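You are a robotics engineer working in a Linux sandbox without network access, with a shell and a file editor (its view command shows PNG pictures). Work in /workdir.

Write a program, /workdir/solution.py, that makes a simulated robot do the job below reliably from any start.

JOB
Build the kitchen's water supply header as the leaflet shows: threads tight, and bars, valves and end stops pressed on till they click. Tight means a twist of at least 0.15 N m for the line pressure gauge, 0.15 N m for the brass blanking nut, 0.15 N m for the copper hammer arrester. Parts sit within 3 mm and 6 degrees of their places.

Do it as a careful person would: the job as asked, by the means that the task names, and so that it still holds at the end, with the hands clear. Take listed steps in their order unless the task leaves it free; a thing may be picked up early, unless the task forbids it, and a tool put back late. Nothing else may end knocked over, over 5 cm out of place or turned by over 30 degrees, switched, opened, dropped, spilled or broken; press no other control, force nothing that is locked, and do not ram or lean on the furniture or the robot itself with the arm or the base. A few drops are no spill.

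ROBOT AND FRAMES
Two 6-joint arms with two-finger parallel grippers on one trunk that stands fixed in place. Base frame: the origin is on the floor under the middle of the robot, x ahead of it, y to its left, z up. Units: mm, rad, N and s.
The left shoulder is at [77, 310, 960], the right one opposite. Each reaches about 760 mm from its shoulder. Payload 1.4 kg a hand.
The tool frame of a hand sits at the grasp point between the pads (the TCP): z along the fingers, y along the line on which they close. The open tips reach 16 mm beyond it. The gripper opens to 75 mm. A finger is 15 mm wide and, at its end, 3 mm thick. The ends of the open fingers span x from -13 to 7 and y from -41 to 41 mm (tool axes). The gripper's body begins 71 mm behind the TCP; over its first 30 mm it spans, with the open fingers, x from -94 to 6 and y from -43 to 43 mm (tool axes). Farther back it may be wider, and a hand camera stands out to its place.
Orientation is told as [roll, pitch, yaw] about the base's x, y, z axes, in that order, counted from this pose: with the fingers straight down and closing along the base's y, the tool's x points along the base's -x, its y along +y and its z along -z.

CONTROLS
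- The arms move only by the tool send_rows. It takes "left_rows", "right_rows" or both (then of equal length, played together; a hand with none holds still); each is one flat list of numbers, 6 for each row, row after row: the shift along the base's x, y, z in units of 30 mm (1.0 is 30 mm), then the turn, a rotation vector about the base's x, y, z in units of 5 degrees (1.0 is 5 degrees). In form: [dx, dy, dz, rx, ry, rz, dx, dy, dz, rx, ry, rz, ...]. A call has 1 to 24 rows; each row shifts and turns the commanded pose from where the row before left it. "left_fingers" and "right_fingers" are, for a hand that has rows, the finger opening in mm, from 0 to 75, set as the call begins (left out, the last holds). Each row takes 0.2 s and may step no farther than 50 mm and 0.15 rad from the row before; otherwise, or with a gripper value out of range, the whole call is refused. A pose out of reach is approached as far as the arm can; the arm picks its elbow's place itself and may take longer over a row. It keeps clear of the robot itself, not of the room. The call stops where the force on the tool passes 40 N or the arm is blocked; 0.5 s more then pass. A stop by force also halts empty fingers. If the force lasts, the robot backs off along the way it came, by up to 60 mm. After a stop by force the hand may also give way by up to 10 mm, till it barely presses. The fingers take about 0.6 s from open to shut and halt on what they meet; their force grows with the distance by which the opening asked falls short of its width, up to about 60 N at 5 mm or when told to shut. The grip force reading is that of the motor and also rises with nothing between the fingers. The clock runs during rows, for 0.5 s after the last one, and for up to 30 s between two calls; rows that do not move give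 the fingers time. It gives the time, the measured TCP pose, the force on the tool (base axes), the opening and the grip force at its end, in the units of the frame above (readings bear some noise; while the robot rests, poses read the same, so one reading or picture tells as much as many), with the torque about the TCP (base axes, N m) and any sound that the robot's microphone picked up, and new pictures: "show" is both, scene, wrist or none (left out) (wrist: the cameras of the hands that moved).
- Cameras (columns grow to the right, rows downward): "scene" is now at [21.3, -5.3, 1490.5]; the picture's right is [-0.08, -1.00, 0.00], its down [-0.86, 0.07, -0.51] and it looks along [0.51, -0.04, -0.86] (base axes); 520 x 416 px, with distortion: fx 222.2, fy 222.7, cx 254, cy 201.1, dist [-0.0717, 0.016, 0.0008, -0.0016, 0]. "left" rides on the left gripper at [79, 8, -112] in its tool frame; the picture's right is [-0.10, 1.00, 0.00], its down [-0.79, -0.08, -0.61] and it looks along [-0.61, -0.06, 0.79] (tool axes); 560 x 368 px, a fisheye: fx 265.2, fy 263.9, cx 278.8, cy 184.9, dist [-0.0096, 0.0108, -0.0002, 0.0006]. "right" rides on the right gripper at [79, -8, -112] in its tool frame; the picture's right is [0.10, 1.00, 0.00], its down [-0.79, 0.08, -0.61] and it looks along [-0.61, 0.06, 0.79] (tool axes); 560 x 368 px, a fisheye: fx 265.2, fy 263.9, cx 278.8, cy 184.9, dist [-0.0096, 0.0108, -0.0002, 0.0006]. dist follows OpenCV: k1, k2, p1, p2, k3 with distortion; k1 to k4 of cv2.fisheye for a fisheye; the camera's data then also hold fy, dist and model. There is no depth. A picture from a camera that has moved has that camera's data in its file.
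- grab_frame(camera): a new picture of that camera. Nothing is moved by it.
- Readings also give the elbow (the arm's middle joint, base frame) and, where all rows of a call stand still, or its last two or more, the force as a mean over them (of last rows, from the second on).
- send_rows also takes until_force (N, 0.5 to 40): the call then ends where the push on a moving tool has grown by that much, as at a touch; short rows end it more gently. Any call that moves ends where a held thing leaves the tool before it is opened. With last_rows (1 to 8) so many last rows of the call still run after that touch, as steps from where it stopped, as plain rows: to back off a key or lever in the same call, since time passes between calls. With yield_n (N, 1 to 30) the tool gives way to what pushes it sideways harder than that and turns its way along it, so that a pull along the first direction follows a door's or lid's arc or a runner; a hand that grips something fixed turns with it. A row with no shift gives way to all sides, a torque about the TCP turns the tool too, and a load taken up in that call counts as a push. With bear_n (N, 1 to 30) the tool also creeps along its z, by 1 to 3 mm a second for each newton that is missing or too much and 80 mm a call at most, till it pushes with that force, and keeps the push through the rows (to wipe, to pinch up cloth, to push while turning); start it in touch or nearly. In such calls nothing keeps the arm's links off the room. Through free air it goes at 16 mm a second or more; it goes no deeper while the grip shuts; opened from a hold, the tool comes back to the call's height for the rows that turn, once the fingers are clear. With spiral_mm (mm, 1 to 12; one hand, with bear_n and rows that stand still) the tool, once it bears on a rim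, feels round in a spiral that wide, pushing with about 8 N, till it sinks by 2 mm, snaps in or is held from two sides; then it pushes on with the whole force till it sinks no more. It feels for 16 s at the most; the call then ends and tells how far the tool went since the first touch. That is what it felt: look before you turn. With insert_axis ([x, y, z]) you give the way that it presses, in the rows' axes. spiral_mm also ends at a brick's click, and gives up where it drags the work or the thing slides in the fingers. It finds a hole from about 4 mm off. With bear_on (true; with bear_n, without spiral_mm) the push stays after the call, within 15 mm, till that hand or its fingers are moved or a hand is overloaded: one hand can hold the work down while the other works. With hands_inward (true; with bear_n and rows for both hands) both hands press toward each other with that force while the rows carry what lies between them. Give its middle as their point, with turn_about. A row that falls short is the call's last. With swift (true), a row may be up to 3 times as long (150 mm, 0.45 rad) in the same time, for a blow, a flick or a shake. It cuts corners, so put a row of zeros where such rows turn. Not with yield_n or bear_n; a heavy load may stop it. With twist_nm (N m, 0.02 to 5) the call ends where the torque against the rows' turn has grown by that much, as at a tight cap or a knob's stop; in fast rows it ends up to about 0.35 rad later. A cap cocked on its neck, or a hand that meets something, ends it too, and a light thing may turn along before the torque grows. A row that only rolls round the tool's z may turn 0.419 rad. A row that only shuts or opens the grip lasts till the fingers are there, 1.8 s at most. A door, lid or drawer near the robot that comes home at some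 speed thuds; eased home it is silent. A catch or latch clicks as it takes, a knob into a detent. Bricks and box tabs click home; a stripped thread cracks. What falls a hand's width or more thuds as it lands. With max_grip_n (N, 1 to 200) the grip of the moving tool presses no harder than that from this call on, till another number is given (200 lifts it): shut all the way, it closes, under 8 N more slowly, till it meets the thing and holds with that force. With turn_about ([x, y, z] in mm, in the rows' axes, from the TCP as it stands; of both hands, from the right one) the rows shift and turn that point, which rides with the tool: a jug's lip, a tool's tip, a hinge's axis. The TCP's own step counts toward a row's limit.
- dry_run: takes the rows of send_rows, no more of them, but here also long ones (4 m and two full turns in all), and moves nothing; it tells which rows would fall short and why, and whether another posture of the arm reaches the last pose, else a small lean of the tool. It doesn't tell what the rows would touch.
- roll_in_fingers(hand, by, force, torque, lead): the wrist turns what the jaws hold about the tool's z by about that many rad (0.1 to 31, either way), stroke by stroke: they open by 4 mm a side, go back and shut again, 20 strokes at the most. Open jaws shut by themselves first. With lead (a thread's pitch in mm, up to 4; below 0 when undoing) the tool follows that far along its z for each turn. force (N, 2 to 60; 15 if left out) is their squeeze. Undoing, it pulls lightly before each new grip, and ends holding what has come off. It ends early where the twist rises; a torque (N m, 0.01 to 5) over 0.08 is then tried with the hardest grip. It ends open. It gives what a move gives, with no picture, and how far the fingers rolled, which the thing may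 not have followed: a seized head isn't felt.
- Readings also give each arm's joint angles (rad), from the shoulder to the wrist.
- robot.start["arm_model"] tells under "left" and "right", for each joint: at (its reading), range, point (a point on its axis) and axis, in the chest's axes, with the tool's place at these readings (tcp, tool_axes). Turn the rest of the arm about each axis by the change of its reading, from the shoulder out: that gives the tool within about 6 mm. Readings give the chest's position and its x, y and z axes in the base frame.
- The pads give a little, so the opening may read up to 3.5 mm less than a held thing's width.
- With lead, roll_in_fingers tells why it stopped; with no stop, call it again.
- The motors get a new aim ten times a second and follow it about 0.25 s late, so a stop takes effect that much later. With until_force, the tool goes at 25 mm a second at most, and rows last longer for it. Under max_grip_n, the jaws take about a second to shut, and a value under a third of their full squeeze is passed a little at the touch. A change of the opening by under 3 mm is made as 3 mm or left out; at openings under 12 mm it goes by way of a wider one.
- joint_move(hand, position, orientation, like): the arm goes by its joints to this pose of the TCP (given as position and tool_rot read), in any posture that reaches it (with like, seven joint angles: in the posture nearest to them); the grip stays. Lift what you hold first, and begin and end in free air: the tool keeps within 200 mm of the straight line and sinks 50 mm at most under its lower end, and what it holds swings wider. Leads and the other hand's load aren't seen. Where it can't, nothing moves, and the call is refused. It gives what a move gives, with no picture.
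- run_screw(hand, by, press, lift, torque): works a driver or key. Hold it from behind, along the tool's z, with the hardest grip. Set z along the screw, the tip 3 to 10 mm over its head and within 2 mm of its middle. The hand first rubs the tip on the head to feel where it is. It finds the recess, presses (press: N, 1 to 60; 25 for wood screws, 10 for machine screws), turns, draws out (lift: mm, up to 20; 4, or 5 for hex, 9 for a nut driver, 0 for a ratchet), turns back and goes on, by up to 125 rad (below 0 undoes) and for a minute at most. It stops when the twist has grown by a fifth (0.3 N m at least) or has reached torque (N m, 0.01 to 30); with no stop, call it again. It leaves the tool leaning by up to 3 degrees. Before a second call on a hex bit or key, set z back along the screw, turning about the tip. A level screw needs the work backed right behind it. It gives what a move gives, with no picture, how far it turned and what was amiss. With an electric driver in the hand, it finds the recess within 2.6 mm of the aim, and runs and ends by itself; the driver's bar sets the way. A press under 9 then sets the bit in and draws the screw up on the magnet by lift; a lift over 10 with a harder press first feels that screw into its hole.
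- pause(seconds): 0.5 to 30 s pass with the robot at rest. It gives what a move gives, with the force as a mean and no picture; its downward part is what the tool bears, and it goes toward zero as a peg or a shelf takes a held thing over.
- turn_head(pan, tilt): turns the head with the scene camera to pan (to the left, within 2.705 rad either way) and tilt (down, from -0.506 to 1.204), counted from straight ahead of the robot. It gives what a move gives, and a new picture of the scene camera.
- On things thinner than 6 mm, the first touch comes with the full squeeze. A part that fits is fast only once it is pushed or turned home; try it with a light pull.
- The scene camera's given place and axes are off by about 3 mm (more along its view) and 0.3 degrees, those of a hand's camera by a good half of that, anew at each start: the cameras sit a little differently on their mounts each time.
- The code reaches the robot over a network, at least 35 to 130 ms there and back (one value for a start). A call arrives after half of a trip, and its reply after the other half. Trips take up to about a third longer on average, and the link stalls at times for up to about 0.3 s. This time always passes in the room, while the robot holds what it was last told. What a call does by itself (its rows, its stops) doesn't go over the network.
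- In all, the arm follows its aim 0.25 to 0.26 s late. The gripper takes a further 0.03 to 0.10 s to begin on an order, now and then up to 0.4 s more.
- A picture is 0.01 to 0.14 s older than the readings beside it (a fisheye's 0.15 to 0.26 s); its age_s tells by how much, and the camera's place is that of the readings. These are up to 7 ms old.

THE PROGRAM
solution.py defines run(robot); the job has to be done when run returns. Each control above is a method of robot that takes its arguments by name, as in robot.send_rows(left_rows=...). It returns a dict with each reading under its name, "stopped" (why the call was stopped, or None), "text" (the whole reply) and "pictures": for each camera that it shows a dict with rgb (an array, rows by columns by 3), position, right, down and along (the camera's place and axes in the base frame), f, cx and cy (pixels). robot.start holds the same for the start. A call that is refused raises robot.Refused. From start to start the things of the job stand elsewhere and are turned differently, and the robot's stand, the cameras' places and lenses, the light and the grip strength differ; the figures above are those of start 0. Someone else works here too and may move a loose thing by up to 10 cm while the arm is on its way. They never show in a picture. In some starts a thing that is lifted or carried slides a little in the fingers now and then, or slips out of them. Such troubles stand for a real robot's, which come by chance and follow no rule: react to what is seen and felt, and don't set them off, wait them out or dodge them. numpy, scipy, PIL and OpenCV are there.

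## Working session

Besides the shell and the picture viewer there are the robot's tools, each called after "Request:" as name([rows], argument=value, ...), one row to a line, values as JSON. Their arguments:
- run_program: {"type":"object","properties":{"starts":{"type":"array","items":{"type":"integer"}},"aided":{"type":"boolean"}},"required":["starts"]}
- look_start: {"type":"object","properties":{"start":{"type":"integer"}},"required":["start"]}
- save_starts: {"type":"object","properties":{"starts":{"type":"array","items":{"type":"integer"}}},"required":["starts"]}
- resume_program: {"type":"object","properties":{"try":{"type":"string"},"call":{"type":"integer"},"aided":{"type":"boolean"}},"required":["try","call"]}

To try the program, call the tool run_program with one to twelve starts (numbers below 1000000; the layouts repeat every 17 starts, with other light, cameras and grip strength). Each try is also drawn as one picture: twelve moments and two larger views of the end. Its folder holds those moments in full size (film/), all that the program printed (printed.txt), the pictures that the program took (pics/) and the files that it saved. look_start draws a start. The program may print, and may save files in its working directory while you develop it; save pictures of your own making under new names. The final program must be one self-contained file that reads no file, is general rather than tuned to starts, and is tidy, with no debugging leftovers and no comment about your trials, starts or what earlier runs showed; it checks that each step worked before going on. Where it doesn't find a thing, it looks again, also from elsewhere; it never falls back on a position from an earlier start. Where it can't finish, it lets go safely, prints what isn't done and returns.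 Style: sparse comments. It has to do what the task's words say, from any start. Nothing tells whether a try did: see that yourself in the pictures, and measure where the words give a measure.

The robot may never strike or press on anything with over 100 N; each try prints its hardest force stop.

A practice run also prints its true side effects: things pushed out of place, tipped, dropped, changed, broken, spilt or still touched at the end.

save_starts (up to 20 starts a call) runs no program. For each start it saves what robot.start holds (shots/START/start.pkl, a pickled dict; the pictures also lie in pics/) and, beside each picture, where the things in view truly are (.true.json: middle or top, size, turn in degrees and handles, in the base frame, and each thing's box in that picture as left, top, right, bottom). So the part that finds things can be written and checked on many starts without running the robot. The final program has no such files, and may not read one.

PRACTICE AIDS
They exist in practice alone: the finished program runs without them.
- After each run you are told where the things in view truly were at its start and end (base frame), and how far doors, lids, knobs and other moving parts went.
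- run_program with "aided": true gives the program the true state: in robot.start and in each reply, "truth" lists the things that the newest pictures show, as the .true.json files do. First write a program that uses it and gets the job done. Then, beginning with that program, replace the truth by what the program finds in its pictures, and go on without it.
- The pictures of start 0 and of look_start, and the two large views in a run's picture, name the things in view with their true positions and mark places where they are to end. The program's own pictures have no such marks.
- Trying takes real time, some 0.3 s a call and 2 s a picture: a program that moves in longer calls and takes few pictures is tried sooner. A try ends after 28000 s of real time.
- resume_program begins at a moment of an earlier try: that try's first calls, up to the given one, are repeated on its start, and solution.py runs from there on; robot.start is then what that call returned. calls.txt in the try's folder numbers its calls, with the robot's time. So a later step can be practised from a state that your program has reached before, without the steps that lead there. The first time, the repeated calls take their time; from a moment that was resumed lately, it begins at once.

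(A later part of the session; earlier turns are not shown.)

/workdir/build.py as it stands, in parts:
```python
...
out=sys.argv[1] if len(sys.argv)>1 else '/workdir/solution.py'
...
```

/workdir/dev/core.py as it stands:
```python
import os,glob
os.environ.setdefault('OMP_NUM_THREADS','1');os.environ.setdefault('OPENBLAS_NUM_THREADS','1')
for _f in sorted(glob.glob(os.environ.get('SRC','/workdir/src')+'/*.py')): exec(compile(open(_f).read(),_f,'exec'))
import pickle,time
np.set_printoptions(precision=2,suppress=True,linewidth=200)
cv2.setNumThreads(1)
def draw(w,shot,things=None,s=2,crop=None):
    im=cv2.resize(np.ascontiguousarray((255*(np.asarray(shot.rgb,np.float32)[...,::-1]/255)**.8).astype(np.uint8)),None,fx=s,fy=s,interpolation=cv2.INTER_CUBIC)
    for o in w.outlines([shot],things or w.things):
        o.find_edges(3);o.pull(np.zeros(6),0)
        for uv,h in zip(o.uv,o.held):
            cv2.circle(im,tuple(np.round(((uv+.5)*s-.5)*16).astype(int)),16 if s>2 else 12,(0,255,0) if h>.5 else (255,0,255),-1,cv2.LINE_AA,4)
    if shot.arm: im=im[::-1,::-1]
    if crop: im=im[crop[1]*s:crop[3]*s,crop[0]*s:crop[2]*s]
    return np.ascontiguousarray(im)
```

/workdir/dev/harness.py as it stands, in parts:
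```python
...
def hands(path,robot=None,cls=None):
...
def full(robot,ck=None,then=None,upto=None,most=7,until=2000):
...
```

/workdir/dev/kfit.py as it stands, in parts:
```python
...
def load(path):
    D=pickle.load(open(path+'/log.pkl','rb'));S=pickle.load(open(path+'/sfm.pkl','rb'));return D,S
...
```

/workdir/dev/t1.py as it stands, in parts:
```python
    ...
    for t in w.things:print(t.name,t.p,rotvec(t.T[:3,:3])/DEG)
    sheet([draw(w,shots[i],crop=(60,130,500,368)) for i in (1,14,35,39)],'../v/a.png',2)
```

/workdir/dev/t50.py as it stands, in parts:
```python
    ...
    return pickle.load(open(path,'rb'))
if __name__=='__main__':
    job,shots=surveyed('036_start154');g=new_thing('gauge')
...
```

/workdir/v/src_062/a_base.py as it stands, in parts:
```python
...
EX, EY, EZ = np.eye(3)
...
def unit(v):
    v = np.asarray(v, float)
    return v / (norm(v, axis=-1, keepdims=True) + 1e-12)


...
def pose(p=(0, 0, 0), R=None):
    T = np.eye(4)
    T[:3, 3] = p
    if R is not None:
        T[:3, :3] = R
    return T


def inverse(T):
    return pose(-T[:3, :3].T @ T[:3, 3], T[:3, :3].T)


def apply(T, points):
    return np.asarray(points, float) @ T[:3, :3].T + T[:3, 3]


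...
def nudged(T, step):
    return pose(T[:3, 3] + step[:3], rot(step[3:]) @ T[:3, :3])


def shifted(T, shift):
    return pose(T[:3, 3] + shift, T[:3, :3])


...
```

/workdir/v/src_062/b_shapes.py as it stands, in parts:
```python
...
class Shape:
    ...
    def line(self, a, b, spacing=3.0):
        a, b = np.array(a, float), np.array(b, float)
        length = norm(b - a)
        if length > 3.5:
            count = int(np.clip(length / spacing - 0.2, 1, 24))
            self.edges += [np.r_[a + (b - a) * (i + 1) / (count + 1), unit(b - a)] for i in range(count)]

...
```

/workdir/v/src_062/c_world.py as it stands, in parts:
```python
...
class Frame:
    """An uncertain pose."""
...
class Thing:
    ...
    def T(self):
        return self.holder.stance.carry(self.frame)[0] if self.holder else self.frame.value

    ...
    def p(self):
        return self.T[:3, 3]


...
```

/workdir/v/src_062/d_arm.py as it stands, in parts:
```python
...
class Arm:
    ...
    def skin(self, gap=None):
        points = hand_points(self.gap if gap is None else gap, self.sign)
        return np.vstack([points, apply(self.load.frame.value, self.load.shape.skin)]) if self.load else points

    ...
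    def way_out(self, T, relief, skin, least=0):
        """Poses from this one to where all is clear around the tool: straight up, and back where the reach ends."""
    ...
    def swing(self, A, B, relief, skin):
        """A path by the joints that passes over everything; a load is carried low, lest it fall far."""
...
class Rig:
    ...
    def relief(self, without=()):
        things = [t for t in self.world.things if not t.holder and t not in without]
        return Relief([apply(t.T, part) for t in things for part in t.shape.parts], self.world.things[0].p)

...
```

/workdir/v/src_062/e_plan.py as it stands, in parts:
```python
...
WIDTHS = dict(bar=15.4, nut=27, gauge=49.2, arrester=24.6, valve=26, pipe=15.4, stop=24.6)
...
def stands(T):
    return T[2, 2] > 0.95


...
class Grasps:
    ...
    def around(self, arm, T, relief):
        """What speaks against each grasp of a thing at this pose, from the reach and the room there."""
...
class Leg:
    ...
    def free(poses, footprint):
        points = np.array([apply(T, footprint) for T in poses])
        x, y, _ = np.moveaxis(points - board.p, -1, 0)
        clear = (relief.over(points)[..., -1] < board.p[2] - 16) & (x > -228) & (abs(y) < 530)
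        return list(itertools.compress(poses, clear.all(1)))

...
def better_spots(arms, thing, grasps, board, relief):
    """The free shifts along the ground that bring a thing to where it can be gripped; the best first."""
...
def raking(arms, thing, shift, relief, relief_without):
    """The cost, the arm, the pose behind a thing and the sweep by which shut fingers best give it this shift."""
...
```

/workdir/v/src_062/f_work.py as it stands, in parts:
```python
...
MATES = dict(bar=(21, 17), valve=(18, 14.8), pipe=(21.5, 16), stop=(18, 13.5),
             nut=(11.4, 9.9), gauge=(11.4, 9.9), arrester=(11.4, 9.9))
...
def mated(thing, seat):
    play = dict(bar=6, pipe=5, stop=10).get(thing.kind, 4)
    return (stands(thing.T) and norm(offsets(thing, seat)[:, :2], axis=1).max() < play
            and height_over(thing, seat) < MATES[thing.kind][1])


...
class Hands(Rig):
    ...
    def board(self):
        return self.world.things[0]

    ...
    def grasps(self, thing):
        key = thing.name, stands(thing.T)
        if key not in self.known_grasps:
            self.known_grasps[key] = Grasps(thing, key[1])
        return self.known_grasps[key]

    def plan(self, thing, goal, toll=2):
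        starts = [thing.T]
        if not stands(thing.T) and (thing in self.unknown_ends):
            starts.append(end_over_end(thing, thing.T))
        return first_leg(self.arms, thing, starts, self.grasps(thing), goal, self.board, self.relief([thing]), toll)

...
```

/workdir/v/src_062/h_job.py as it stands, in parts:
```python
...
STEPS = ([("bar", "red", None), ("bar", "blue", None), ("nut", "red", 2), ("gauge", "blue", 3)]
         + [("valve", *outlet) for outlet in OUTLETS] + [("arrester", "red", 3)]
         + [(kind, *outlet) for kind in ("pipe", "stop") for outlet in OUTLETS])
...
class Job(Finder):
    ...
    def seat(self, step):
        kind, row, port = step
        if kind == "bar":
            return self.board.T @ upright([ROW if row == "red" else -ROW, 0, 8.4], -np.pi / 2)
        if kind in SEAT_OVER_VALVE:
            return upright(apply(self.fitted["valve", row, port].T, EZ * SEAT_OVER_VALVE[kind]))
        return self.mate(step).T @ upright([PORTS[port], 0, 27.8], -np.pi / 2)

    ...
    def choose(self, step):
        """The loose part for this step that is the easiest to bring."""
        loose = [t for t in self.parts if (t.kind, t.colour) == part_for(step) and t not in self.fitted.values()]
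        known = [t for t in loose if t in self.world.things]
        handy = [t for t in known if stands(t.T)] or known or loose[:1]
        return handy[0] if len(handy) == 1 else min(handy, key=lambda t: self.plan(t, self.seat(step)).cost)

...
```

View /workdir/v/a.png

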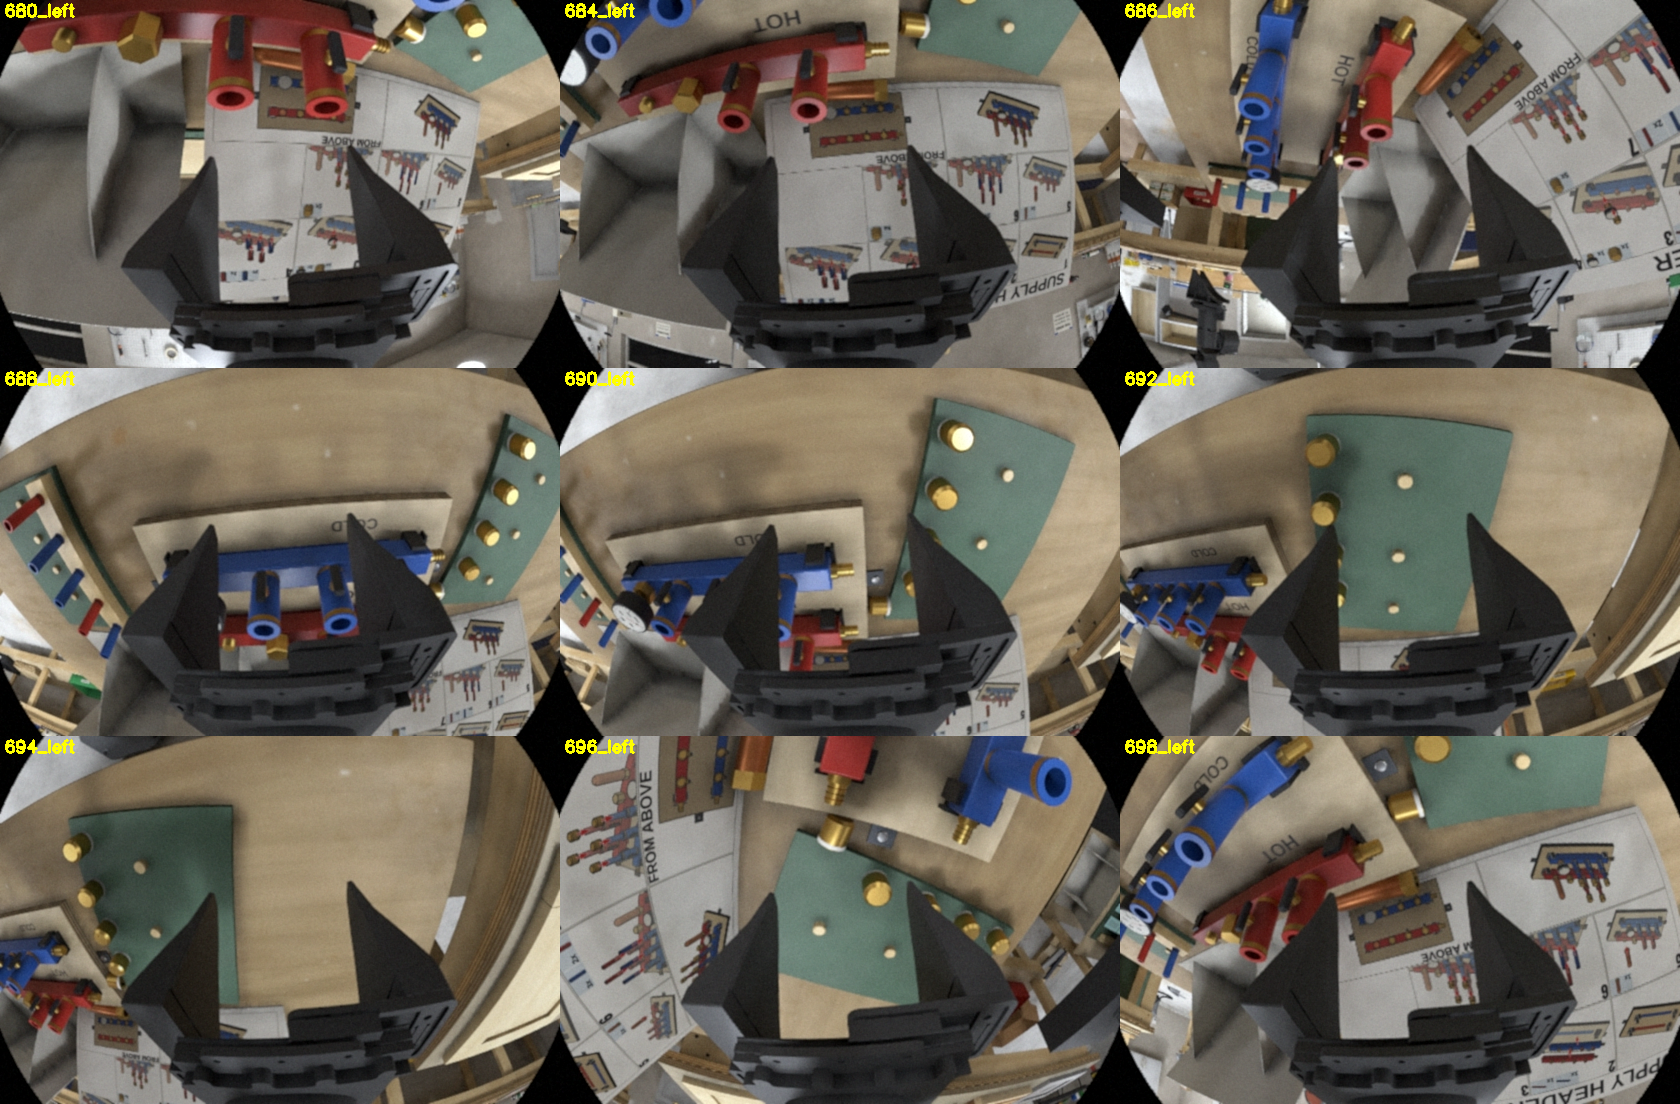

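```bash
cd /workdir; cat dev/harness.py; echo ------; cat dev/t90.py; echo -----; cat dev/t59.py; echo; ls runs/046_start214/*.pkl runs/050_start217/*.pkl | tr '\n' ' '
```

```text
from core import *
import core,io,sys,traceback
SKIP=('taken','stops so far','stopped in','left_','right_','chest','head','time','left joints','right joints','truth')
def notes(r): return [l for l in r['text'].split('\n') if not l.startswith(SKIP)]
class Tap:
    """Logs calls; counts them for checkpoints."""
    def __init__(s,robot,n=0,verbose=False):
        s._r=robot;s.start=robot.start;s.Refused=robot.Refused;s.n=n;s.f=open('calls.pkl','wb');s.verbose=verbose;s.last=None;s.truth=None;s.t=0
        s._log('start',{},robot.start)
    def _log(s,name,kw,r):
        d={k:v for k,v in r.items() if k!='pictures'}
        d['pictures']={c:{**{k:v for k,v in p.items() if k!='rgb'},'png':cv2.imencode('.png',p['rgb'])[1]} for c,p in (r.get('pictures') or {}).items()}
        pickle.dump((s.n,name,kw,d),s.f);s.f.flush()
    def __getattr__(s,name):
        def f(**kw):
            s.n+=1;r=getattr(s._r,name)(**kw);s._log(name,kw,r);s.last=r;s.t=r.get('time',s.t)
            if r.get('truth'):s.truth=r['truth']
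            if s.verbose and name!='grab_frame' and (notes(r) or r['stopped']):print(f'  #{s.n}',r['stopped'] or '',notes(r))
            return r
        return f
def readlog(path):
    out=[];f=open(path+'/calls.pkl','rb')
    while True:
        try:n,name,kw,d=pickle.load(f)
        except Exception:return out
        for p in d['pictures'].values():p['rgb']=cv2.imdecode(p.pop('png'),1)
        out.append((n,name,kw,d))
def save(job,name):
    robot=job.robot;job.robot=None;k=job.known_grasps;job.known_grasps={}
    Shot.__getstate__=lambda s:{**s.__dict__,'blurs':{}}
    pickle.dump((robot.n,job),open(f'ck_{name}.pkl','wb'));job.robot=robot;job.known_grasps=k
    print(f'== checkpoint {name} at call {robot.n} t={robot.t} cpu',round(time.process_time()),flush=True)
def hands(path,robot=None,cls=None):
    n,job=pickle.load(open(path if path.startswith('/') else '/workdir/runs/'+path,'rb'))
    job.robot=Tap(robot,n,True) if robot else None
    job.__class__=Job;job.known_grasps={}
    for k,v in dict(clicked=set(),elusive=set(),unknown_ends={t for t in job.world.things if t.kind=='valve' and not stands(t.T)}).items():job.__dict__.setdefault(k,v)
    for a in job.arms:a.__dict__.setdefault('shut',False);a.__dict__.setdefault('barred',[])
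    for t in {*job.world.things,*job.__dict__.get('parts',())}:
        t.shape=board_shape() if t.kind=='board' else tray_shape(len(t.shape.parts)>4) if t.kind=='tray' else new_thing(t.kind,t.colour).shape
    return job
def pr(*a): print(*[np.round(x,1) if isinstance(x,(np.ndarray,float,np.floating)) else x for x in a],flush=True)
def d6(A,B): return difference(A,B)*[1,1,1,57.3,57.3,57.3]
def named(rig,n,k=0): return [t for t in rig.world.things if t.name==n][k]
def yt(T): return round(heading(cross(T[:3,1],EZ))/DEG),round(np.arctan2(-T[2,0],-T[2,2])/DEG),*([round(np.arcsin(T[2,1])/DEG)] if abs(T[2,1])>.05 else [])
def leg(L,t): pr('LEG',t.name,L.arm.side,L.final,L.cost,'h',apply(L.grasp,PINCH),'from',yt(L.start@L.grasp),'to',yt(L.end@L.grasp),L.end[:3,3],L.end[:3,2])
SPOTS={}
def terr(s,t):
    tr=getattr(s.robot,'truth',None);tr=tr.get('things') if isinstance(tr,dict) else tr
    c=apply(t.T,t.shape.corners);c=(c.min(0)+c.max(0))/2
    C=[x for x in tr or () if t.kind in x['name'] and t.colour in x['name'] and 'centre' in x]
    if not C:return []
    x=min(C,key=lambda x:norm(c-x['centre']))
    return ['err',c-x['centre'],'tilt',x.get('tilt')] if norm(c-x['centre'])<25 else []
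def _shown(s,shot,things):
    cv2.imwrite(f'ov_{s.robot.n:04d}_{shot.arm.side}.jpg',draw(s.world,shot),[cv2.IMWRITE_JPEG_QUALITY,80])
    for t in things:
        pr(f'  #{s.robot.n} look',t.name,'q',SPOTS.get(t),t.p,rotvec(t.T[:3,:3])/DEG,*(['inhand',apply(inverse(t.frame.value),PINCH),yt(inverse(t.frame.value))] if t.holder else []),*terr(s,t))
def _trace(s,tag,t,*a):
    if tag=='save':return save(s,t if isinstance(t,str) else '%02d'%STEPS.index(t))
    if tag=='leg':return leg(a[0],t)
    if tag=='spot':SPOTS[t]=a[0];return
    if tag=='review':return print(t.name,a[0],end='; ')
    pr(f'  #{s.robot.n} t={s.robot.t}',tag,getattr(t,'name',None) or t.side,*[x*[1,1,1,57.3,57.3,57.3] if np.shape(x)==(6,) and tag!='check' else np.ravel(x) if np.ndim(x)>1 else x for x in a])
Hands.trace=_trace;Hands.shown=_shown
def _build(s):
    if not s.parts:s.take_stock();s.trace('save','stock')
    for step in STEPS:
        if step not in s.fitted:s.mount(step);s.trace('save',step)
    s.stand_back()
Job.build=_build
def full(robot,ck=None,then=None,upto=None,most=7,until=2000):
    out=sys.stdout;sys.stdout=open('log.txt','w',buffering=1);t0=time.time()
    job=hands(ck,robot,Job) if ck else Job(Tap(robot,0,True))
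    if upto:
        mount=Job.mount
        def limited(s,step):
            if STEPS.index(step)>upto or os.path.exists('/workdir/HALT'):raise KeyboardInterrupt
            mount(s,step)
        Job.mount=limited
    rec=Job.recover;count=[0]
    def recover(s,e,*a):
        print(f'!! #{s.robot.n} t={s.robot.t}',repr(e));print(f'#{s.robot.n}',str(e)[:90],file=out)
        count[0]+=1
        if os.path.exists('/workdir/HALT') or count[0]>most or s.robot.t>until:raise KeyboardInterrupt
        rec(s,e,*a)
    Job.recover=recover
    try: (then or Job.build)(job)
    except Trouble as e: print('GAVE UP',e,file=out)
    except KeyboardInterrupt: pass
    except Exception: traceback.print_exc(file=sys.stdout);print(traceback.format_exc()[-500:],file=out)
    import resource
    print('DONE',len(job.fitted),'of',len(STEPS),'t',job.robot.t,'cpu',round(time.process_time()),'real',round(time.time()-t0),'MB',resource.getrusage(0).ru_maxrss//1024,file=out)
def freefit(job,a,tag=''):
    w=job.world;shot=job.shoot(a);C0=shot.camera()[0]
    m=w.add(Frame(C0.copy()),spread(8,2));s2=copy.copy(shot);s2.mount,s2.arm=m,None
    near=[t for t in w.things if norm(t.p-a.T[:3,3])<400 and 'bar' not in t.name and not t.holder]
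    S=convincing(w.match([s2],near,(6,3,1.5)))
    vals=[u.value for u in w.unknowns];away=w.away.copy()
    w.accept(S);C=m.value
    for u,v in zip(w.unknowns,vals):u.value=v
    w.sightings=[];w.away=away;w.covariance=None;job.settle()
    pr(tag,job.robot.n,job.robot.t,a.side,a.q/DEG,(a.chain.solve(a.aim)-a.q)/DEG,'q',round(quality(S)*100),d6(C,C0))
class Replay:
    class Refused(Exception):pass
    def __init__(s,run,n=0,hook=None):
        s.f=open(f'/workdir/runs/{run}/calls.pkl','rb');s.n=-1;s.t=0;s.hook=hook;s.truth=None
        while s.n<n:s.n=pickle.load(s.f)[0]
    def __getattr__(s,name):
        def f(**kw):
            if s.hook:s.hook(s.n)
            s.n,nm,k,r=pickle.load(s.f);assert nm==name,(s.n,nm,name);s.t=r.get('time',s.t)
            for p in r['pictures'].values():p['rgb']=cv2.imdecode(p.pop('png'),1)
            s.truth=r.get('truth') or s.truth;return r
        return f
def replay(run,ck,hook=None):
    n,_=pickle.load(open(f'/workdir/runs/{run}/ck_{ck}.pkl','rb'));job=hands(f'{run}/ck_{ck}.pkl');job.robot=Replay(run,n,hook and (lambda n:hook(job,n)))
    Hands.shown=lambda *a:None;Hands.trace=lambda s,tag,*a:None if tag=='save' else _trace(s,tag,*a)
    return job
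def after_loss(job):
    ch=Job.choose
    def first(s,step):
        Job.choose=ch;return s.lost
    Job.choose=first;job.build()
def planting(spots):
    """Lays a part at a given spot before some steps, to practise getting it back."""
    def lying(job,t,x,y,yaw):
        return upright(job.board.p+[x,y,-17.3],yaw*DEG)@pose(EZ*WIDTHS[t.kind]/2,rot(EY*np.pi/2))@pose(-EZ*t.shape.middle[2])
    def way(job,t,goals):
        G=Grasps(t,False) if not stands(t.T) else job.grasps(t);R=job.relief([t]);out=[]
        for a in job.arms:
            c0=G.base+G.around(a,t.T,R)
            for T in goals:
                c=c0+G.around(a,T,R);out.append((c.min(),a,G.poses[best(c)],T))
        return min(out,key=lambda o:o[0])
    def then(job):
        for i,step in enumerate(STEPS):
            if step in job.fitted:continue
            if i in spots:
                x,y,yaw=spots[i];t=job.choose(step);spins=SPINS[::2]
                try:
                    for k in range(3):
                        c,a,g,T=way(job,t,[lying(job,t,x,y,w)@S for w in(yaw,yaw+180) for S in spins])
                        pr('PLANT',c,a.side,yt(T@g))
                        if c<np.inf:
                            job.take(a,t,g);a.go(job.holding(a,T,14),job.relief());job.check_load(a)
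                            a.follow([job.holding(a,T,1)],mm=4,free=True,rest=1);job.let_go(a);break
                        c,a,g,T=way(job,t,[lying(job,t,-165,yy,w)@S for yy in(-60,60) for w in ((0,180,60,-60) if stands(t.T) else (90,-90)) for S in spins])
                        if c==np.inf:break
                        job.take(a,t,g);job.set_down(a,T)
                except Trouble as e:job.recover(e)
                pr('PLANTED',job.robot.n,t.name,apply(t.T,t.shape.middle)-job.board.p)
                if t in job.world.things:job.world.things.remove(t)
                ch=Job.choose;Job.choose=lambda s,step,t=t:t
                try:job.mount(step)
                finally:Job.choose=ch
            else:job.mount(step)
            job.trace('save',step)
            if i==max(spots):break
        job.stand_back()
    return then
------
from harness import *
for ck in ('050_start235','050_start217'):
  job=hands(ck+'/ck_13.pkl');step=STEPS[len(job.fitted)]
  t=[t for t in job.parts if t.kind=='pipe' and t not in job.fitted.values()][0]
  tr=[o for o in job.world.things if o.kind=='tray' and o.p[1]<0][0]
  pr(ck,job.board.p,[(np.round(apply(tr.T,p).min(0)-job.board.p),np.round(apply(tr.T,p).max(0)-job.board.p)) for p in tr.shape.parts[:2]])
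  for x,y,yaw,dz in ((107,-290,90,0),(107,-270,90,0),(120,-280,90,2),(125,-280,45,2),(135,-250,90,2)):
    t.frame.value=upright(job.board.p+[x,y,-17.3+dz],yaw*DEG)@pose(EZ*WIDTHS[t.kind]/2,rot(EY*np.pi/2))@pose(-EZ*t.shape.middle[2])
    G=job.grasps(t);rel=job.relief([t]);a=job.right
    tools=t.T@G.poses
    tilt, lean = np.arccos(np.clip(-tools[..., 2, 2], -1, 1)), abs(tools[..., 2, 1])
    able=(tilt<76*DEG)&(lean<.8)&np.isfinite(G.base)
    tl=tools[able];base=G.base[able];lean=lean[able]
    e=np.minimum(a.ease(tl),a.ease(pose(EZ*35)@tl)+2);H=hand_points(22.4,a.sign);room=a.room(tl,rel,H)
    for lim in (.45,.6,.8):
        ok=(e>1)&(lean<lim)
        if not ok.any():pr(x,y,yaw,lim,'no reach',e[lean<lim].max());continue
        i=np.flatnonzero(ok)[room[ok].argmax()]
        P=carried(tl[i],H);c=np.array([rel.clearance(p[None]) for p in P]);k=c.argmin()
        pr(x,y,yaw,lim,'room',room[i],'ease',e[i],yt(tl[i]),'limit pt',H[k],P[k]-job.board.p,c[k])
-----
from harness import *
ck,N,out=sys.argv[1],int(sys.argv[2]),sys.argv[3]
job=hands(ck);step=STEPS[len(job.fitted)];kind=step[0]
t=[t for t in job.parts if (t.kind,t.colour)==part_for(step) and t not in job.fitted.values()][0];job.world.things.remove(t)
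R=job.relief();rng=np.random.default_rng(1);B=job.board.p
floor=job.floor();floor=floor[(abs(floor[:,0]-B[0]+50)<165)&(abs(floor[:,1]-B[1]-dict(stop=110,nut=150,gauge=0,arrester=80).get(kind,-110))<290)&(floor[:,2]<B[2]+5)]
on_side=pose(EZ*WIDTHS[kind]/2,rot(EY*np.pi/2))@pose(-EZ*t.shape.middle[2],rot(EZ*np.pi/2))
if kind=='gauge':
    Rr=rot(EY*66*DEG);on_side=pose([*-(Rr@t.shape.middle)[:2],-(t.shape.corners@Rr[2]).min()],Rr)
if kind in('nut','arrester'):on_side=on_side@upright(0,np.pi/6)
im=cv2.cvtColor(np.clip((R.layers[...,0]-735)*1.5,0,255).astype(np.uint8),cv2.COLOR_GRAY2BGR);im=cv2.resize(im,None,fx=2,fy=2,interpolation=0)
res=[];job.world.things.append(t);T0=time.time();job.unknown_ends.discard(t)
while len(res)<N:
    p=floor[rng.integers(len(floor))];T=upright(p,rng.uniform(0,7))@on_side
    P=apply(T,np.vstack([t.shape.corners,t.shape.skin]));P[:,2]=np.maximum(P[:,2],p[2])
    if (R.over(P)[...,0]>P[:,2]+1).any():continue
    if rng.random()<.6 and kind in('pipe','stop'):
        d=unit(cross(T[:3,2],EZ))*rng.choice([-1,1])
        for k in range(60):
            if (R.over(P+d)[...,0]>P[:,2]+1).any() or R.over(P.mean(0)+d)[0]<p[2]-3 or p[0]<B[0]-220:break
            P=P+d;T=shifted(T,d);p=p+d
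    t.frame.value=T;G=job.grasps(t)
    c=min((G.base+G.around(a,T,R)).min() for a in job.arms)
    full_=job.plan(t,job.seat(step)).cost if c<np.inf else c
    k=0 if full_<30 else 1 if full_<np.inf else 3
    def px(p):return tuple(map(int,((p[:2]-R.CORNER))[::-1]))
    if k==3:
        R2=job.relief()
        for s in better_spots(job.arms,t,G,job.board,R):
            if raking(job.arms,t,s,R2,R)[0]<np.inf:k=2;cv2.line(im,px(p),px(p+s),(255,140,0),1);break
        if c<np.inf:k=4
    res.append(k);d=T[:3,2]*t.shape.middle[2]*.8
    col=[(0,255,0),(0,255,255),(255,140,0),(0,0,255),(255,0,255)][k]
    cv2.line(im,px(p-d),px(p+d),col,2);cv2.circle(im,px(p+d),4,col,-1)
print(ck,kind,np.bincount(res,minlength=5),round(time.time()-T0))
im=im[100:560,280:1380][::-1,::-1].copy();cv2.putText(im,kind,(5,450),0,1,(255,255,255),2);cv2.imwrite(out,im)

runs/046_start214/calls.pkl runs/046_start214/ck_00.pkl runs/046_start214/ck_01.pkl runs/046_start214/ck_02.pkl runs/046_start214/ck_03.pkl runs/046_start214/ck_04.pkl runs/046_start214/ck_05.pkl runs/046_start214/ck_06.pkl runs/046_start214/ck_07.pkl runs/046_start214/ck_08.pkl runs/046_start214/ck_09.pkl runs/046_start214/ck_10.pkl runs/046_start214/ck_11.pkl runs/046_start214/ck_12.pkl runs/046_start214/ck_13.pkl runs/046_start214/ck_14.pkl runs/046_start214/ck_15.pkl runs/046_start214/ck_16.pkl runs/046_start214/ck_17.pkl runs/046_start214/ck_18.pkl runs/046_start214/ck_19.pkl runs/046_start214/ck_stock.pkl runs/050_start217/calls.pkl runs/050_start217/ck_00.pkl runs/050_start217/ck_01.pkl runs/050_start217/ck_02.pkl runs/050_start217/ck_03.pkl runs/050_start217/ck_04.pkl runs/050_start217/ck_05.pkl runs/050_start217/ck_06.pkl runs/050_start217/ck_07.pkl runs/050_start217/ck_08.pkl runs/050_start217/ck_09.pkl runs/050_start217/ck_10.pkl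 runs/050_start217/ck_11.pkl runs/050_start217/ck_12.pkl runs/050_start217/ck_13.pkl runs/050_start217/ck_14.pkl runs/050_start217/ck_15.pkl runs/050_start217/ck_16.pkl runs/050_start217/ck_17.pkl runs/050_start217/ck_18.pkl runs/050_start217/ck_19.pkl runs/050_start217/ck_stock.pkl 
```

```bash
cd /workdir; nproc; free -g | head -2; python3 -c "import mujoco" 2>&1; python3 -c "import pybullet" 2>&1; cat dev/core.py; cat up.py; cat build.py; cat runs/057_start422/solution.py; cat dev/t87.py; sed -n 625,642p runs/062_start520/calls.txt | cut -c1-200
```

```text
2
               total        used        free      shared  buff/cache   available
Mem:               3           0           3           0           0           3
Traceback (most recent call last):
  File "<string>", line 1, in <module>
    import pybullet
ModuleNotFoundError: No module named 'pybullet'
import os,glob
os.environ.setdefault('OMP_NUM_THREADS','1');os.environ.setdefault('OPENBLAS_NUM_THREADS','1')
for _f in sorted(glob.glob(os.environ.get('SRC','/workdir/src')+'/*.py')): exec(compile(open(_f).read(),_f,'exec'))
import pickle,time
np.set_printoptions(precision=2,suppress=True,linewidth=200)
cv2.setNumThreads(1)
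def draw(w,shot,things=None,s=2,crop=None):
    im=cv2.resize(np.ascontiguousarray((255*(np.asarray(shot.rgb,np.float32)[...,::-1]/255)**.8).astype(np.uint8)),None,fx=s,fy=s,interpolation=cv2.INTER_CUBIC)
    for o in w.outlines([shot],things or w.things):
        o.find_edges(3);o.pull(np.zeros(6),0)
        for uv,h in zip(o.uv,o.held):
            cv2.circle(im,tuple(np.round(((uv+.5)*s-.5)*16).astype(int)),16 if s>2 else 12,(0,255,0) if h>.5 else (255,0,255),-1,cv2.LINE_AA,4)
    if shot.arm: im=im[::-1,::-1]
    if crop: im=im[crop[1]*s:crop[3]*s,crop[0]*s:crop[2]*s]
    return np.ascontiguousarray(im)
import re
def sub(f,a,b,n=1):
    p='/workdir/src/'+f+'.py';s=open(p).read()
    assert s.count(a)>=1,(f,a[:60])
    assert n==0 or s.count(a)==n,(f,a[:60],s.count(a))
    open(p,'w').write(s.replace(a,b))
def between(f,a,b,new):
    """replace from a (inclusive) up to b (exclusive)"""
    p='/workdir/src/'+f+'.py';s=open(p).read()
    assert s.count(a)==1,(f,a,s.count(a))
    i=s.index(a);j=s.index(b,i+1) if b else len(s)
    open(p,'w').write(s[:i]+new+s[j:])
import glob,re,sys
HEAD='''"""Builds the water supply header: bars, blanking nut, gauge, valves, arrester, test pipes and end stops.

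The outlines of the known parts are fitted to the cameras' pictures. One joint estimate holds the poses of all
things and the errors of both arms, and each look refines it. Every part is looked at before it is taken, in the
fingers, and on its seat.
"""
'''
text='\n\n'.join(open(f).read().rstrip('\n')+'\n' for f in sorted(glob.glob('/workdir/src/*.py')))
text=''.join(l for l in text.splitlines(True) if not re.match(r'\s*self\.(trace|shown)\(',l))
assert 'trace' not in text and 'shown(' not in text
out=sys.argv[1] if len(sys.argv)>1 else '/workdir/solution.py'
open(out,'w').write(HEAD+text);compile(HEAD+text,out,'exec');print(len(text.splitlines()),'lines')
import sys; sys.path.insert(0,'/workdir/dev')
from harness import *
def then(job):
    w=job.world;t=[t for t in job.parts if t not in job.fitted.values()][0]
    w.things.remove(t);t.frame=None
    job.call('pause',seconds=0.5)
    for a in job.arms:
        a.offsets=w.add(Angles(),np.diag((np.array([1,1,1,3,2,3])*DEG)**2))
        a.base=w.add(Frame(pose(a.chain.points[0])),spread([6,5,3],[0.4,0.7,0.3]));a.mount=w.add(Frame(a.given_mount),spread(2.5,0.3))
        a.aim,a.unsure=a.read,5.0;a.last=Stance(a,a.bent(a.q),a.gap,w.add(Angles(),a.SLACK))
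    a=job.left;shots=[];a.set_fingers(75)
    for x,y,z,yaw,tilt in ((-170,200,200,-45,20),(-120,120,230,-30,30),(-60,260,200,-55,40),(-60,300,170,-20,25),(-150,300,150,-30,5),(-20,330,160,-40,35)):
        a.follow([tool_pose(job.board.p+[x,y,z],yaw*DEG,tilt*DEG)],rest=1,free=True);shots.append(job.shoot(a));job.learn(shots[-1],(6,3,1.5))
        pr('cal',quality(w.match([shots[-1]],w.things))*100,a.offsets.value/DEG)
    job.settle();job.build()
def run(robot): full(robot,'050_start235/ck_18.pkl',then,most=18,until=2900)
from harness import *
# parts lying along the back of the bench: can they be taken or raked?
for run in ('050_start235','050_start217','050_start227'):
  for ck in ('14','09','04'):
    job=hands(f'{run}/ck_{ck}.pkl');step=STEPS[len(job.fitted)];kind=step[0]
    if kind=='stop':job=hands(f'{run}/ck_17.pkl');step=STEPS[len(job.fitted)]
    C=[t for t in job.parts if t.kind==kind and t not in job.fitted.values() and t in job.world.things]
    t=max(C,key=lambda t:t.p[0]);job.world.things.remove(t)
    solids=[apply(o.T,p) for o in job.world.things for p in o.shape.parts];B=job.board.p
    real=Relief(solids,B+[200,0,0]);R=job.relief();job.world.things.append(t);job.unknown_ends.discard(t)
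    on_side=pose(EZ*WIDTHS[kind]/2,rot(EY*np.pi/2))@pose(-EZ*t.shape.middle[2],rot(EZ*np.pi/2))
    rng=np.random.default_rng(2);res=[]
    for _ in range(3000):
        y=rng.uniform(175,330)*(1 if kind=='stop' else -1);yaw=rng.choice([90,-90])+rng.normal()*25
        T=upright(B+[100,y,-17.3],yaw*DEG)@on_side;P=apply(T,np.vstack([t.shape.corners,t.shape.skin]))-B+[0,0,17.3]
        gap=(rng.uniform(113,119)+.577*P[:,2]-P[:,0]).min() if y>0 else (112-P[P[:,2]<3,0]).min()+rng.uniform(-3,3)
        T=shifted(T,EX*gap);P=apply(T,np.vstack([t.shape.corners,t.shape.skin]))
        if (real.over(P)[...,0]>P[:,2]+1.5).any():continue
        t.frame.value=T;G=job.grasps(t);c=min((G.base+G.around(a,T,R)).min() for a in job.arms);k=0 if c<np.inf else 2
        if k:
            R2=job.relief()
            if any(raking(job.arms,t,s,R2,R)[0]<np.inf for s in better_spots(job.arms,t,G,job.board,R)[:5]):k=1
        res.append(k)
        if len(res)==14:break
    print(run[-3:],kind,'take/rake/no',np.bincount(res,minlength=3),end=' | ',flush=True)
  print()
625 1101.0 s grab_frame
626 1106.6 s send_rows
627 1108.0 s turn_head
628 1111.7 s send_rows
629 1111.8 s grab_frame
630 1114.9 s send_rows
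631 1115.0 s grab_frame
632 1119.7 s send_rows
633 1119.8 s grab_frame
634 1122.3 s send_rows
635 1122.4 s grab_frame
636 1124.8 s send_rows
637 1125.0 s grab_frame
638 1127.2 s send_rows
639 1127.3 s grab_frame
640 1132.8 s send_rows
641 1133.0 s grab_frame
642 1138.5 s send_rows
```

```bash
cd /workdir; grep -H -c "left the tool" runs/05[3-6]_start4*/printed.txt runs/062*/printed.txt runs/05[0-2]_start3*/printed.txt 2>/dev/null | tr '\n' ' '; echo; grep -h "isn't in the fingers" runs/0[3-6]*/printed.txt | sed 's/^#[0-9]* //' | sort | uniq -c
```

```text
runs/053_start408/printed.txt:0 runs/053_start409/printed.txt:0 runs/053_start410/printed.txt:0 runs/053_start411/printed.txt:0 runs/053_start412/printed.txt:0 runs/053_start413/printed.txt:0 runs/053_start414/printed.txt:0 runs/053_start415/printed.txt:3 runs/054_start416/printed.txt:0 runs/054_start417/printed.txt:0 runs/054_start418/printed.txt:0 runs/054_start419/printed.txt:0 runs/054_start420/printed.txt:0 runs/054_start421/printed.txt:0 runs/054_start422/printed.txt:3 runs/054_start423/printed.txt:0 runs/062_start518/printed.txt:0 runs/062_start519/printed.txt:0 runs/062_start520/printed.txt:1 runs/062_start521/printed.txt:2 runs/062_start522/printed.txt:0 runs/062_start523/printed.txt:1 runs/062_start524/printed.txt:0 runs/062_start526/printed.txt:0 runs/051_start312/printed.txt:0 runs/051_start313/printed.txt:0 runs/051_start314/printed.txt:0 runs/051_start315/printed.txt:0 runs/051_start316/printed.txt:0 runs/051_start317/printed.txt:0 runs/051_start318/printed.txt:0 runs/051_start319/printed.txt:0 runs/052_start319/printed.txt:0 
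      4 the arrester isn't in the fingers
      3 the blue bar isn't in the fingers
      3 the blue valve isn't in the fingers
      3 the gauge isn't in the fingers
      2 the nut isn't in the fingers
      2 the red bar isn't in the fingers
      7 the red valve isn't in the fingers
     11 the stop isn't in the fingers
```

```bash
cd /workdir; python3 -c "import mujoco; print(mujoco.__version__)"; cat src/c_world.py | sed -n 1,140p
```

```text
3.10.0
# ---------------------------------------------------------------- seeing

def spd_inverse(M):
    scale = 1 / np.sqrt(np.diag(M))
    scale = scale[:, None] * scale[None]
    return np.linalg.inv(M * scale) * scale


def spread(mm, degrees):
    return np.diag(np.r_[np.broadcast_to(mm, 3), np.broadcast_to(degrees, 3) * DEG] ** 2)


def sample(image, uv):
    flat = uv.reshape(-1, uv.shape[-2], 2).astype(np.float32)
    out = cv2.remap(image, flat, None, cv2.INTER_LINEAR, borderMode=cv2.BORDER_REPLICATE)
    return out.reshape(uv.shape[:-1] + (-1,))


class Angles:
    """Six uncertain joint angles."""

    def __init__(self, value=np.zeros(6)):
        self.value = value

    def move(self, step):
        self.value = self.value + step


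class Frame:
    """An uncertain pose."""

    def __init__(self, T):
        self.value = T

    def move(self, step):
        self.value = nudged(self.value, step)


class Stance:
    """An arm at rest: its readings, and how the true joints differ from them."""

    def __init__(self, arm, q, gap, slack):
        self.arm, self.q, self.gap, self.slack = arm, q, gap, slack
        self.known = None

    def carry(self, frame):
        """Pose of a frame that rides on the tool, and its slopes against each unknown."""
        q = self.q + self.arm.offsets.value + self.slack.value
        if self.known is None or (self.known[0] != q).any():
            self.known = (q, *self.arm.chain.forward(q))
        _, tool, J, _ = self.known
        base = self.arm.base.value
        tool = base @ shifted(tool, -self.arm.chain.points[0])
        T = tool @ frame.value
        J = lever(T[:3, 3] - tool[:3, 3]) @ both(base[:3, :3]) @ J
        return T, [(self.arm.offsets, J), (self.slack, J), (frame, both(tool[:3, :3])),
                   (self.arm.base, lever(T[:3, 3] - base[:3, 3]))]

    def tool(self):
        return self.carry(Frame(np.eye(4)))[0]


class Thing:
    def __init__(self, kind, colour, shape, frame=None, holder=None):
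        self.kind, self.colour, self.shape, self.frame, self.holder = kind, colour, shape, frame, holder
        self.name = f"{colour} {kind}".strip()

    @property
    def T(self):
        return self.holder.stance.carry(self.frame)[0] if self.holder else self.frame.value

    @property
    def p(self):
        return self.T[:3, 3]


class Shot:
    def __init__(self, picture, mount, arm, stances):
        self.lens, self.mount, self.arm, self.stances = Lens(picture), mount, arm, stances
        self.rgb = np.ascontiguousarray(np.asarray(picture["rgb"], np.uint8)[..., :3])
        self.blurs = {}

    def camera(self):
        if self.arm:
            return self.stances[self.arm].carry(self.mount)
        return self.mount.value, [(self.mount, np.eye(6))]

    def relative(self, frame, holder):
        """Pose of a frame as the camera sees it, and its slopes against each unknown."""
        C, camera_slopes = self.camera()
        T, slopes = self.stances[holder].carry(frame) if holder else (frame.value, [(frame, np.eye(6))])
        turn = both(C[:3, :3].T)
        back = -turn @ lever(T[:3, 3] - C[:3, 3])
        return inverse(C) @ T, [(u, turn @ J) for u, J in slopes] + [(u, back @ J) for u, J in camera_slopes]

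    def tints(self, uv, blur):
        if blur not in self.blurs:
            smooth = cv2.GaussianBlur(colour_features(self.rgb), (0, 0), blur)
            self.blurs[blur] = np.clip(smooth * 48 + 128.5, 0, 255).astype(np.uint8)
        return (sample(self.blurs[blur], uv).astype(np.float32) - 128) / 48

    def shows(self, uv, margin=4):
        size = np.array(self.rgb.shape[1::-1])
        inside = ((uv > margin) & (uv < size - 1 - margin)).all(-1)
        return inside & (norm(uv - size / 2, axis=-1) < 0.51 * size[0]) if self.lens.fisheye else inside


class Outline:
    """The edges of a thing that a shot should show, with the paints on their two sides."""

    def __init__(self, shot, thing, scenery, reach=1.5):
        self.shot, self.thing = shot, thing
        self.T, self.slopes = shot.relative(thing.frame, thing.holder)
        points, along = thing.shape.outline(inverse(self.T)[:3, 3])
        X = apply(self.T, points)
        uv = shot.lens.project(X)
        keep = shot.shows(uv) & (X[:, 2] > 5)
        X, uv, along = X[keep], uv[keep], along[keep] @ self.T[:3, :3].T
        optics = shot.lens.slopes(X)
        along = np.einsum("nij,nj->ni", optics, along)
        normal = unit(along) @ np.array([[0, 1], [-1, 0]])
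        rays = np.vstack([unit(X), shot.lens.rays(np.vstack([uv - reach * normal, uv + reach * normal]))])
        own, paint = self.cast(thing.shape, self.T, rays)
        depth, clear = own.copy(), np.ones(len(rays), bool)
        far = np.tile(norm(X, axis=1), 3)
        toward = unit(apply(self.T, thing.shape.middle))
        cone = np.arccos(np.clip(rays @ toward, -1, 1)).max(initial=0)
        for other, shape, T in scenery:
            middle = apply(T, shape.middle)
            if other is thing or (norm(middle) > shape.reach and
                                  angle_between(middle, toward) > cone + np.arcsin(shape.reach / norm(middle))):
                continue
            t, colour = self.cast(shape, T, rays)
            paint, depth = np.where(t < depth, colour, paint), np.minimum(t, depth)
            clear &= t > far - 2.5
        paint = np.where(paint < 0, PAINT["bench"], paint).reshape(3, -1)
        mine = (np.isfinite(own) & (own <= depth)).reshape(3, -1)
        free = (own > far - 1.2).reshape(3, -1)[0] & (mine[1] | mine[2])
        telling = (paint[1] != paint[2]) | METAL[paint[1]]
        keep = free & telling & clear.reshape(3, -1).all(0) & (norm(along, axis=1) * far[:len(X)] > 0.15 * shot.lens.f[0])
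```

```bash
cd /workdir/dev; ls -d ../runs/0[45]*_start* | while read d; do n=$(ls $d/ck_*.pkl 2>/dev/null | wc -l); s=${d##*start}; [ $n -ge 20 ] && echo -n "$(basename $d):L$((s%17)) "; done; echo
cat > drops.py <<'EOF'
from harness import *
import mujoco
def q4(R): x=Rotation.from_matrix(R).as_quat();return f'{x[3]} {x[0]} {x[1]} {x[2]}'
def v(a): return ' '.join(f'{x/1000:.6f}' for x in np.ravel(a))
class Scene:
    def __init__(s,job,free,extra='',roll=.0003):
        s.meshes=[];B=job.board.p;s.free=free;g=[]
        def box(lo,hi):lo,hi=np.array(lo,float),np.array(hi,float);g.append(f'<geom type="box" pos="{v((lo+hi)/2)}" size="{v((hi-lo)/2)}"/>')
        z=B[2]-18
        box([B[0]-250,-750,z-40],[B[0]+400,750,z])
        g.append(s.mesh(B+np.array([[x,y,h-18] for y in(0,450) for x,h in((115,0),(288,300),(288,0))])))
        box(B+[112,-450,-18],B+[300,0,-16])
        for y in(-95,-352):g.append(s.mesh(B+np.array([[x,y+d,h-18] for d in(-1.5,1.5) for x,h in((125,0),(200,200),(300,0))])))
        for y in(1,-1):box(B+[-10,y*181-11,-18],B+[10,y*181+11,-14])
        for t in job.world.things:
            if t in free:continue
            for P in t.shape.parts:
                if np.ptp(P,axis=0).min()>.5:g.append(s.mesh(apply(t.T,P)))
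        for t in free:g.append(f'<body pos="{v(t.p)}" quat="{q4(t.T[:3,:3])}"><freejoint/>{s.geoms(t)}</body>')
        s.xml=lambda extra:f'''<mujoco><option timestep="0.001" cone="elliptic"/><default><geom condim="6" friction="0.6 0.003 {roll}" solref="0.004 0.7" density="3000"/></default>
<asset>{''.join(s.meshes)}</asset><worldbody>{''.join(g)}{extra}</worldbody></mujoco>'''
        s.make(extra)
    def make(s,extra):s.m=mujoco.MjModel.from_xml_string(s.xml(extra));s.d=mujoco.MjData(s.m)
    def mesh(s,P,more=''):
        n=len(s.meshes);s.meshes.append(f'<mesh name="m{n}" vertex="{v(P)}"/>');return f'<geom type="mesh" mesh="m{n}" {more}/>'
    def geoms(s,t):
        def cyl(a,b,r,k='cylinder'):return f'<geom type="{k}" fromto="{v([0,0,a,0,0,b])}" size="{r/1000}"/>'
        P=t.shape.parts
        return dict(stop=lambda:cyl(0,26,12.3),pipe=lambda:cyl(0,75,7.7),valve=lambda:cyl(0,58,13)+s.mesh(P[-1])+s.mesh(P[-2]),nut=lambda:s.mesh(np.vstack(P[:2])),
            gauge=lambda:s.mesh(P[0])+cyl(14,27.4,6.8)+cyl(27.4,48.2,24.65),arrester=lambda:s.mesh(P[0])+cyl(27,91.5,12.33,'capsule')+cyl(14.75,40,12.3),bar=lambda:''.join(s.mesh(p) for p in P))[t.kind]()
    def put(s,i,T):
        s.d.qpos[7*i:7*i+3]=T[:3,3]/1000;s.d.qpos[7*i+3:7*i+7]=np.roll(Rotation.from_matrix(T[:3,:3]).as_quat(),1)
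    def get(s,i):return pose(s.d.qpos[7*i:7*i+3]*1000,Rotation.from_quat(np.roll(s.d.qpos[7*i+3:7*i+7],-1)).as_matrix())
    def drop(s,T,vel,spin):
        mujoco.mj_resetData(s.m,s.d);s.put(0,T);s.d.qvel[:3]=vel/1000;s.d.qvel[3:6]=spin
        for k in range(25):
            mujoco.mj_step(s.m,s.d,200)
            if abs(s.d.qvel).max()<.03 or s.d.qpos[2]<.6:break
        return [s.get(i) for i in range(len(s.free))]
if __name__=='__main__':
  rng=np.random.default_rng(int(sys.argv[1]));out=[]
  for run in sys.argv[3:]:
    for i in range(20):
        ck=f'{run}/ck_%s.pkl'%('stock' if i==0 else '%02d'%(i-1));job=hands(ck);step=STEPS[i];t=job.choose(step)
        L=job.plan(t,job.seat(step));a=L.arm;R=job.relief([t]);A=t.T@L.grasp;E=shifted(L.end,EZ*(MATES[t.kind][0]+12))@L.grasp
        S=Scene(job,[t]+[o for o in job.world.things if o.kind=='stop' and o is not t and o not in job.fitted.values()],roll=rng.choice([.0001,.0002,.0004]))
        a.load=Thing(t.kind,t.colour,t.shape,Frame(inverse(L.grasp)));a.gap=WIDTHS[t.kind];sk=a.skin()
        up,down=a.way_out(A,R,sk),a.way_out(E,R,sk);path=up+a.swing(up[-1],down[-1],R,sk)+down[::-1]
        for n in range(6):
            k=rng.integers(1,len(path)-1);T=path[k]@inverse(L.grasp);vel=unit((path[k+1]@inverse(L.grasp)-T)[:3,3])*rng.uniform(40,130)
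            Ts=S.drop(nudged(T,np.r_[0,0,0,rng.normal(size=3)*.08]),vel,rng.normal(size=3)*1.5)
            out.append(dict(ck=ck,i=i,part=job.parts.index(t),T=Ts[0],frm=T,others=[(job.parts.index(o),P) for o,P in zip(S.free[1:],Ts[1:]) if norm(P[:3,3]-o.p)>3]))
    print(run,job.board.p,len(out),round(time.process_time()),flush=True)
  pickle.dump(out,open(sys.argv[2],'wb'))
EOF
```

```text
044_start186:L16 044_start187:L0 044_start188:L1 044_start191:L4 044_start192:L5 044_start199:L12 044_start201:L14 046_start211:L7 046_start212:L8 046_start214:L10 046_start215:L11 046_start216:L12 046_start218:L14 050_start217:L13 050_start225:L4 050_start226:L5 050_start227:L6 050_start230:L9 050_start233:L12 050_start235:L14 050_start244:L6 
```

```bash
cd /workdir/dev; (timeout 550 python3 drops.py 1 /tmp/dr1.pkl 044_start186 044_start188 046_start211 046_start214 050_start225 050_start227 050_start233 > /tmp/o1.txt 2>&1 &) ; timeout 550 python3 drops.py 2 /tmp/dr2.pkl 044_start187 046_start212 046_start215 050_start217 050_start226 050_start230 050_start235; sleep 5; cat /tmp/o1.txt
```

```text
044_start187 [540.33  -0.58 757.21] 120 31
046_start212 [591.76  48.92 757.17] 240 59
046_start215 [585.73  46.11 757.39] 360 88
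050_start217 [540.4   47.17 757.27] 480 111
050_start226 [538.5  101.91 757.19] 600 142
050_start230 [589.85  50.92 757.23] 720 176
050_start235 [586.17  52.57 757.21] 840 233
044_start186 [541.14  -2.35 757.31] 120 27
044_start188 [538.03  -1.02 757.26] 240 48
046_start211 [587.56  44.14 757.36] 360 75
046_start214 [535.84  48.13 757.23] 480 103
050_start225 [542.35 -45.9  757.41] 600 133
050_start227 [587.24  -1.86 757.34] 720 163
050_start233 [589.38  -2.54 757.24] 840 202WARNING: Nan, Inf or huge value in QACC at DOF 3. The simulation is unstable. Time = 0.2810.

WARNING: Nan, Inf or huge value in QACC at DOF 3. The simulation is unstable. Time = 0.2420.
```

```bash
cd /workdir/dev; cat > cover.py <<'EOF'
from harness import *
JOBS={}
def setup(d):
    job=hands(d['ck']);t=job.parts[d['part']];t.frame=Frame(d['T']);job.unknown_ends.discard(t);job.known_grasps=JOBS
    for k,T in d['others']:job.parts[k].frame=Frame(T)
    return job,t,STEPS[d['i']]
def judge(job,t,step):
    if t.p[2]<700:return 'floor'
    if t.kind=='bar' and stands(t.T) and mated(t,job.seat(step)):return 'take'
    G=job.grasps(t);R=job.relief([t])
    c=min((G.base+G.around(a,t.T,R)).min() for a in job.arms)
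    if c<np.inf:return 'take'
    R2=job.relief()
    for s in better_spots(job.arms,t,G,job.board,R)[:8]:
        if raking(job.arms,t,s,R2,R)[0]<np.inf:return 'rake'
    return 'stuck'
if __name__=='__main__':
    D=pickle.load(open(sys.argv[1],'rb'))
    for d in D:
        job,t,step=setup(d);d['res']=judge(job,t,step);d['rel']=apply(t.T,t.shape.middle)-job.board.p;d['kind']=t.kind;d['B']=job.board.p
    pickle.dump(D,open(sys.argv[2],'wb'));print(round(time.process_time()))
EOF
cat > covplot.py <<'EOF'
from harness import *
import collections
D=sum((pickle.load(open(f,'rb')) for f in sys.argv[1:]),[]);tiles=[]
COL=dict(take=(0,150,0),rake=(255,140,0),stuck=(0,0,255),floor=(255,0,255),weak=(0,255,255),rake2=(255,255,0))
for kind in ('bar','nut','gauge','valve','arrester','pipe','stop'):
    K=[d for d in D if d['kind']==kind];print(kind,dict(collections.Counter(d['res'] for d in K)))
    im=np.full((400,800,3),40,np.uint8)
    px=lambda p:(int(400-p[1]),int(150-p[0]))
    cv2.rectangle(im,px((104,170)),px((-104,-170)),(90,90,90),-1)
    for x in(50,-50):cv2.rectangle(im,px((x+13,135)),px((x-13,-135)),(130,130,130),-1)
    for d in sorted(K,key=lambda d:d['res']!='take'):
        if d['res']=='floor':continue
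        a=d['T'][:3,0]*135 if kind=='bar' else d['T'][:3,2]*dict(nut=10,gauge=22,valve=27,arrester=50,pipe=36,stop=12)[kind]
        cv2.line(im,px(d['rel']-a),px(d['rel']+a),COL[d['res']],1 if d['res']=='take' else 2);cv2.circle(im,px(d['rel']+a),3,COL[d['res']],-1)
    cv2.putText(im,kind,(5,390),0,1,(255,255,255),2);tiles.append(im)
print(dict(collections.Counter(d['res'] for d in D)))
tiles=tiles[1:]
cv2.imwrite('../v/a.png',np.vstack([np.hstack(tiles[i:i+2]) for i in(0,2,4)]))
EOF
(timeout 570 python3 cover.py /tmp/dr1.pkl /tmp/cv1.pkl > /tmp/o1.txt 2>&1 &) ; timeout 570 python3 cover.py /tmp/dr2.pkl /tmp/cv2.pkl; sleep 3; cat /tmp/o1.txt
```

```text
346
```

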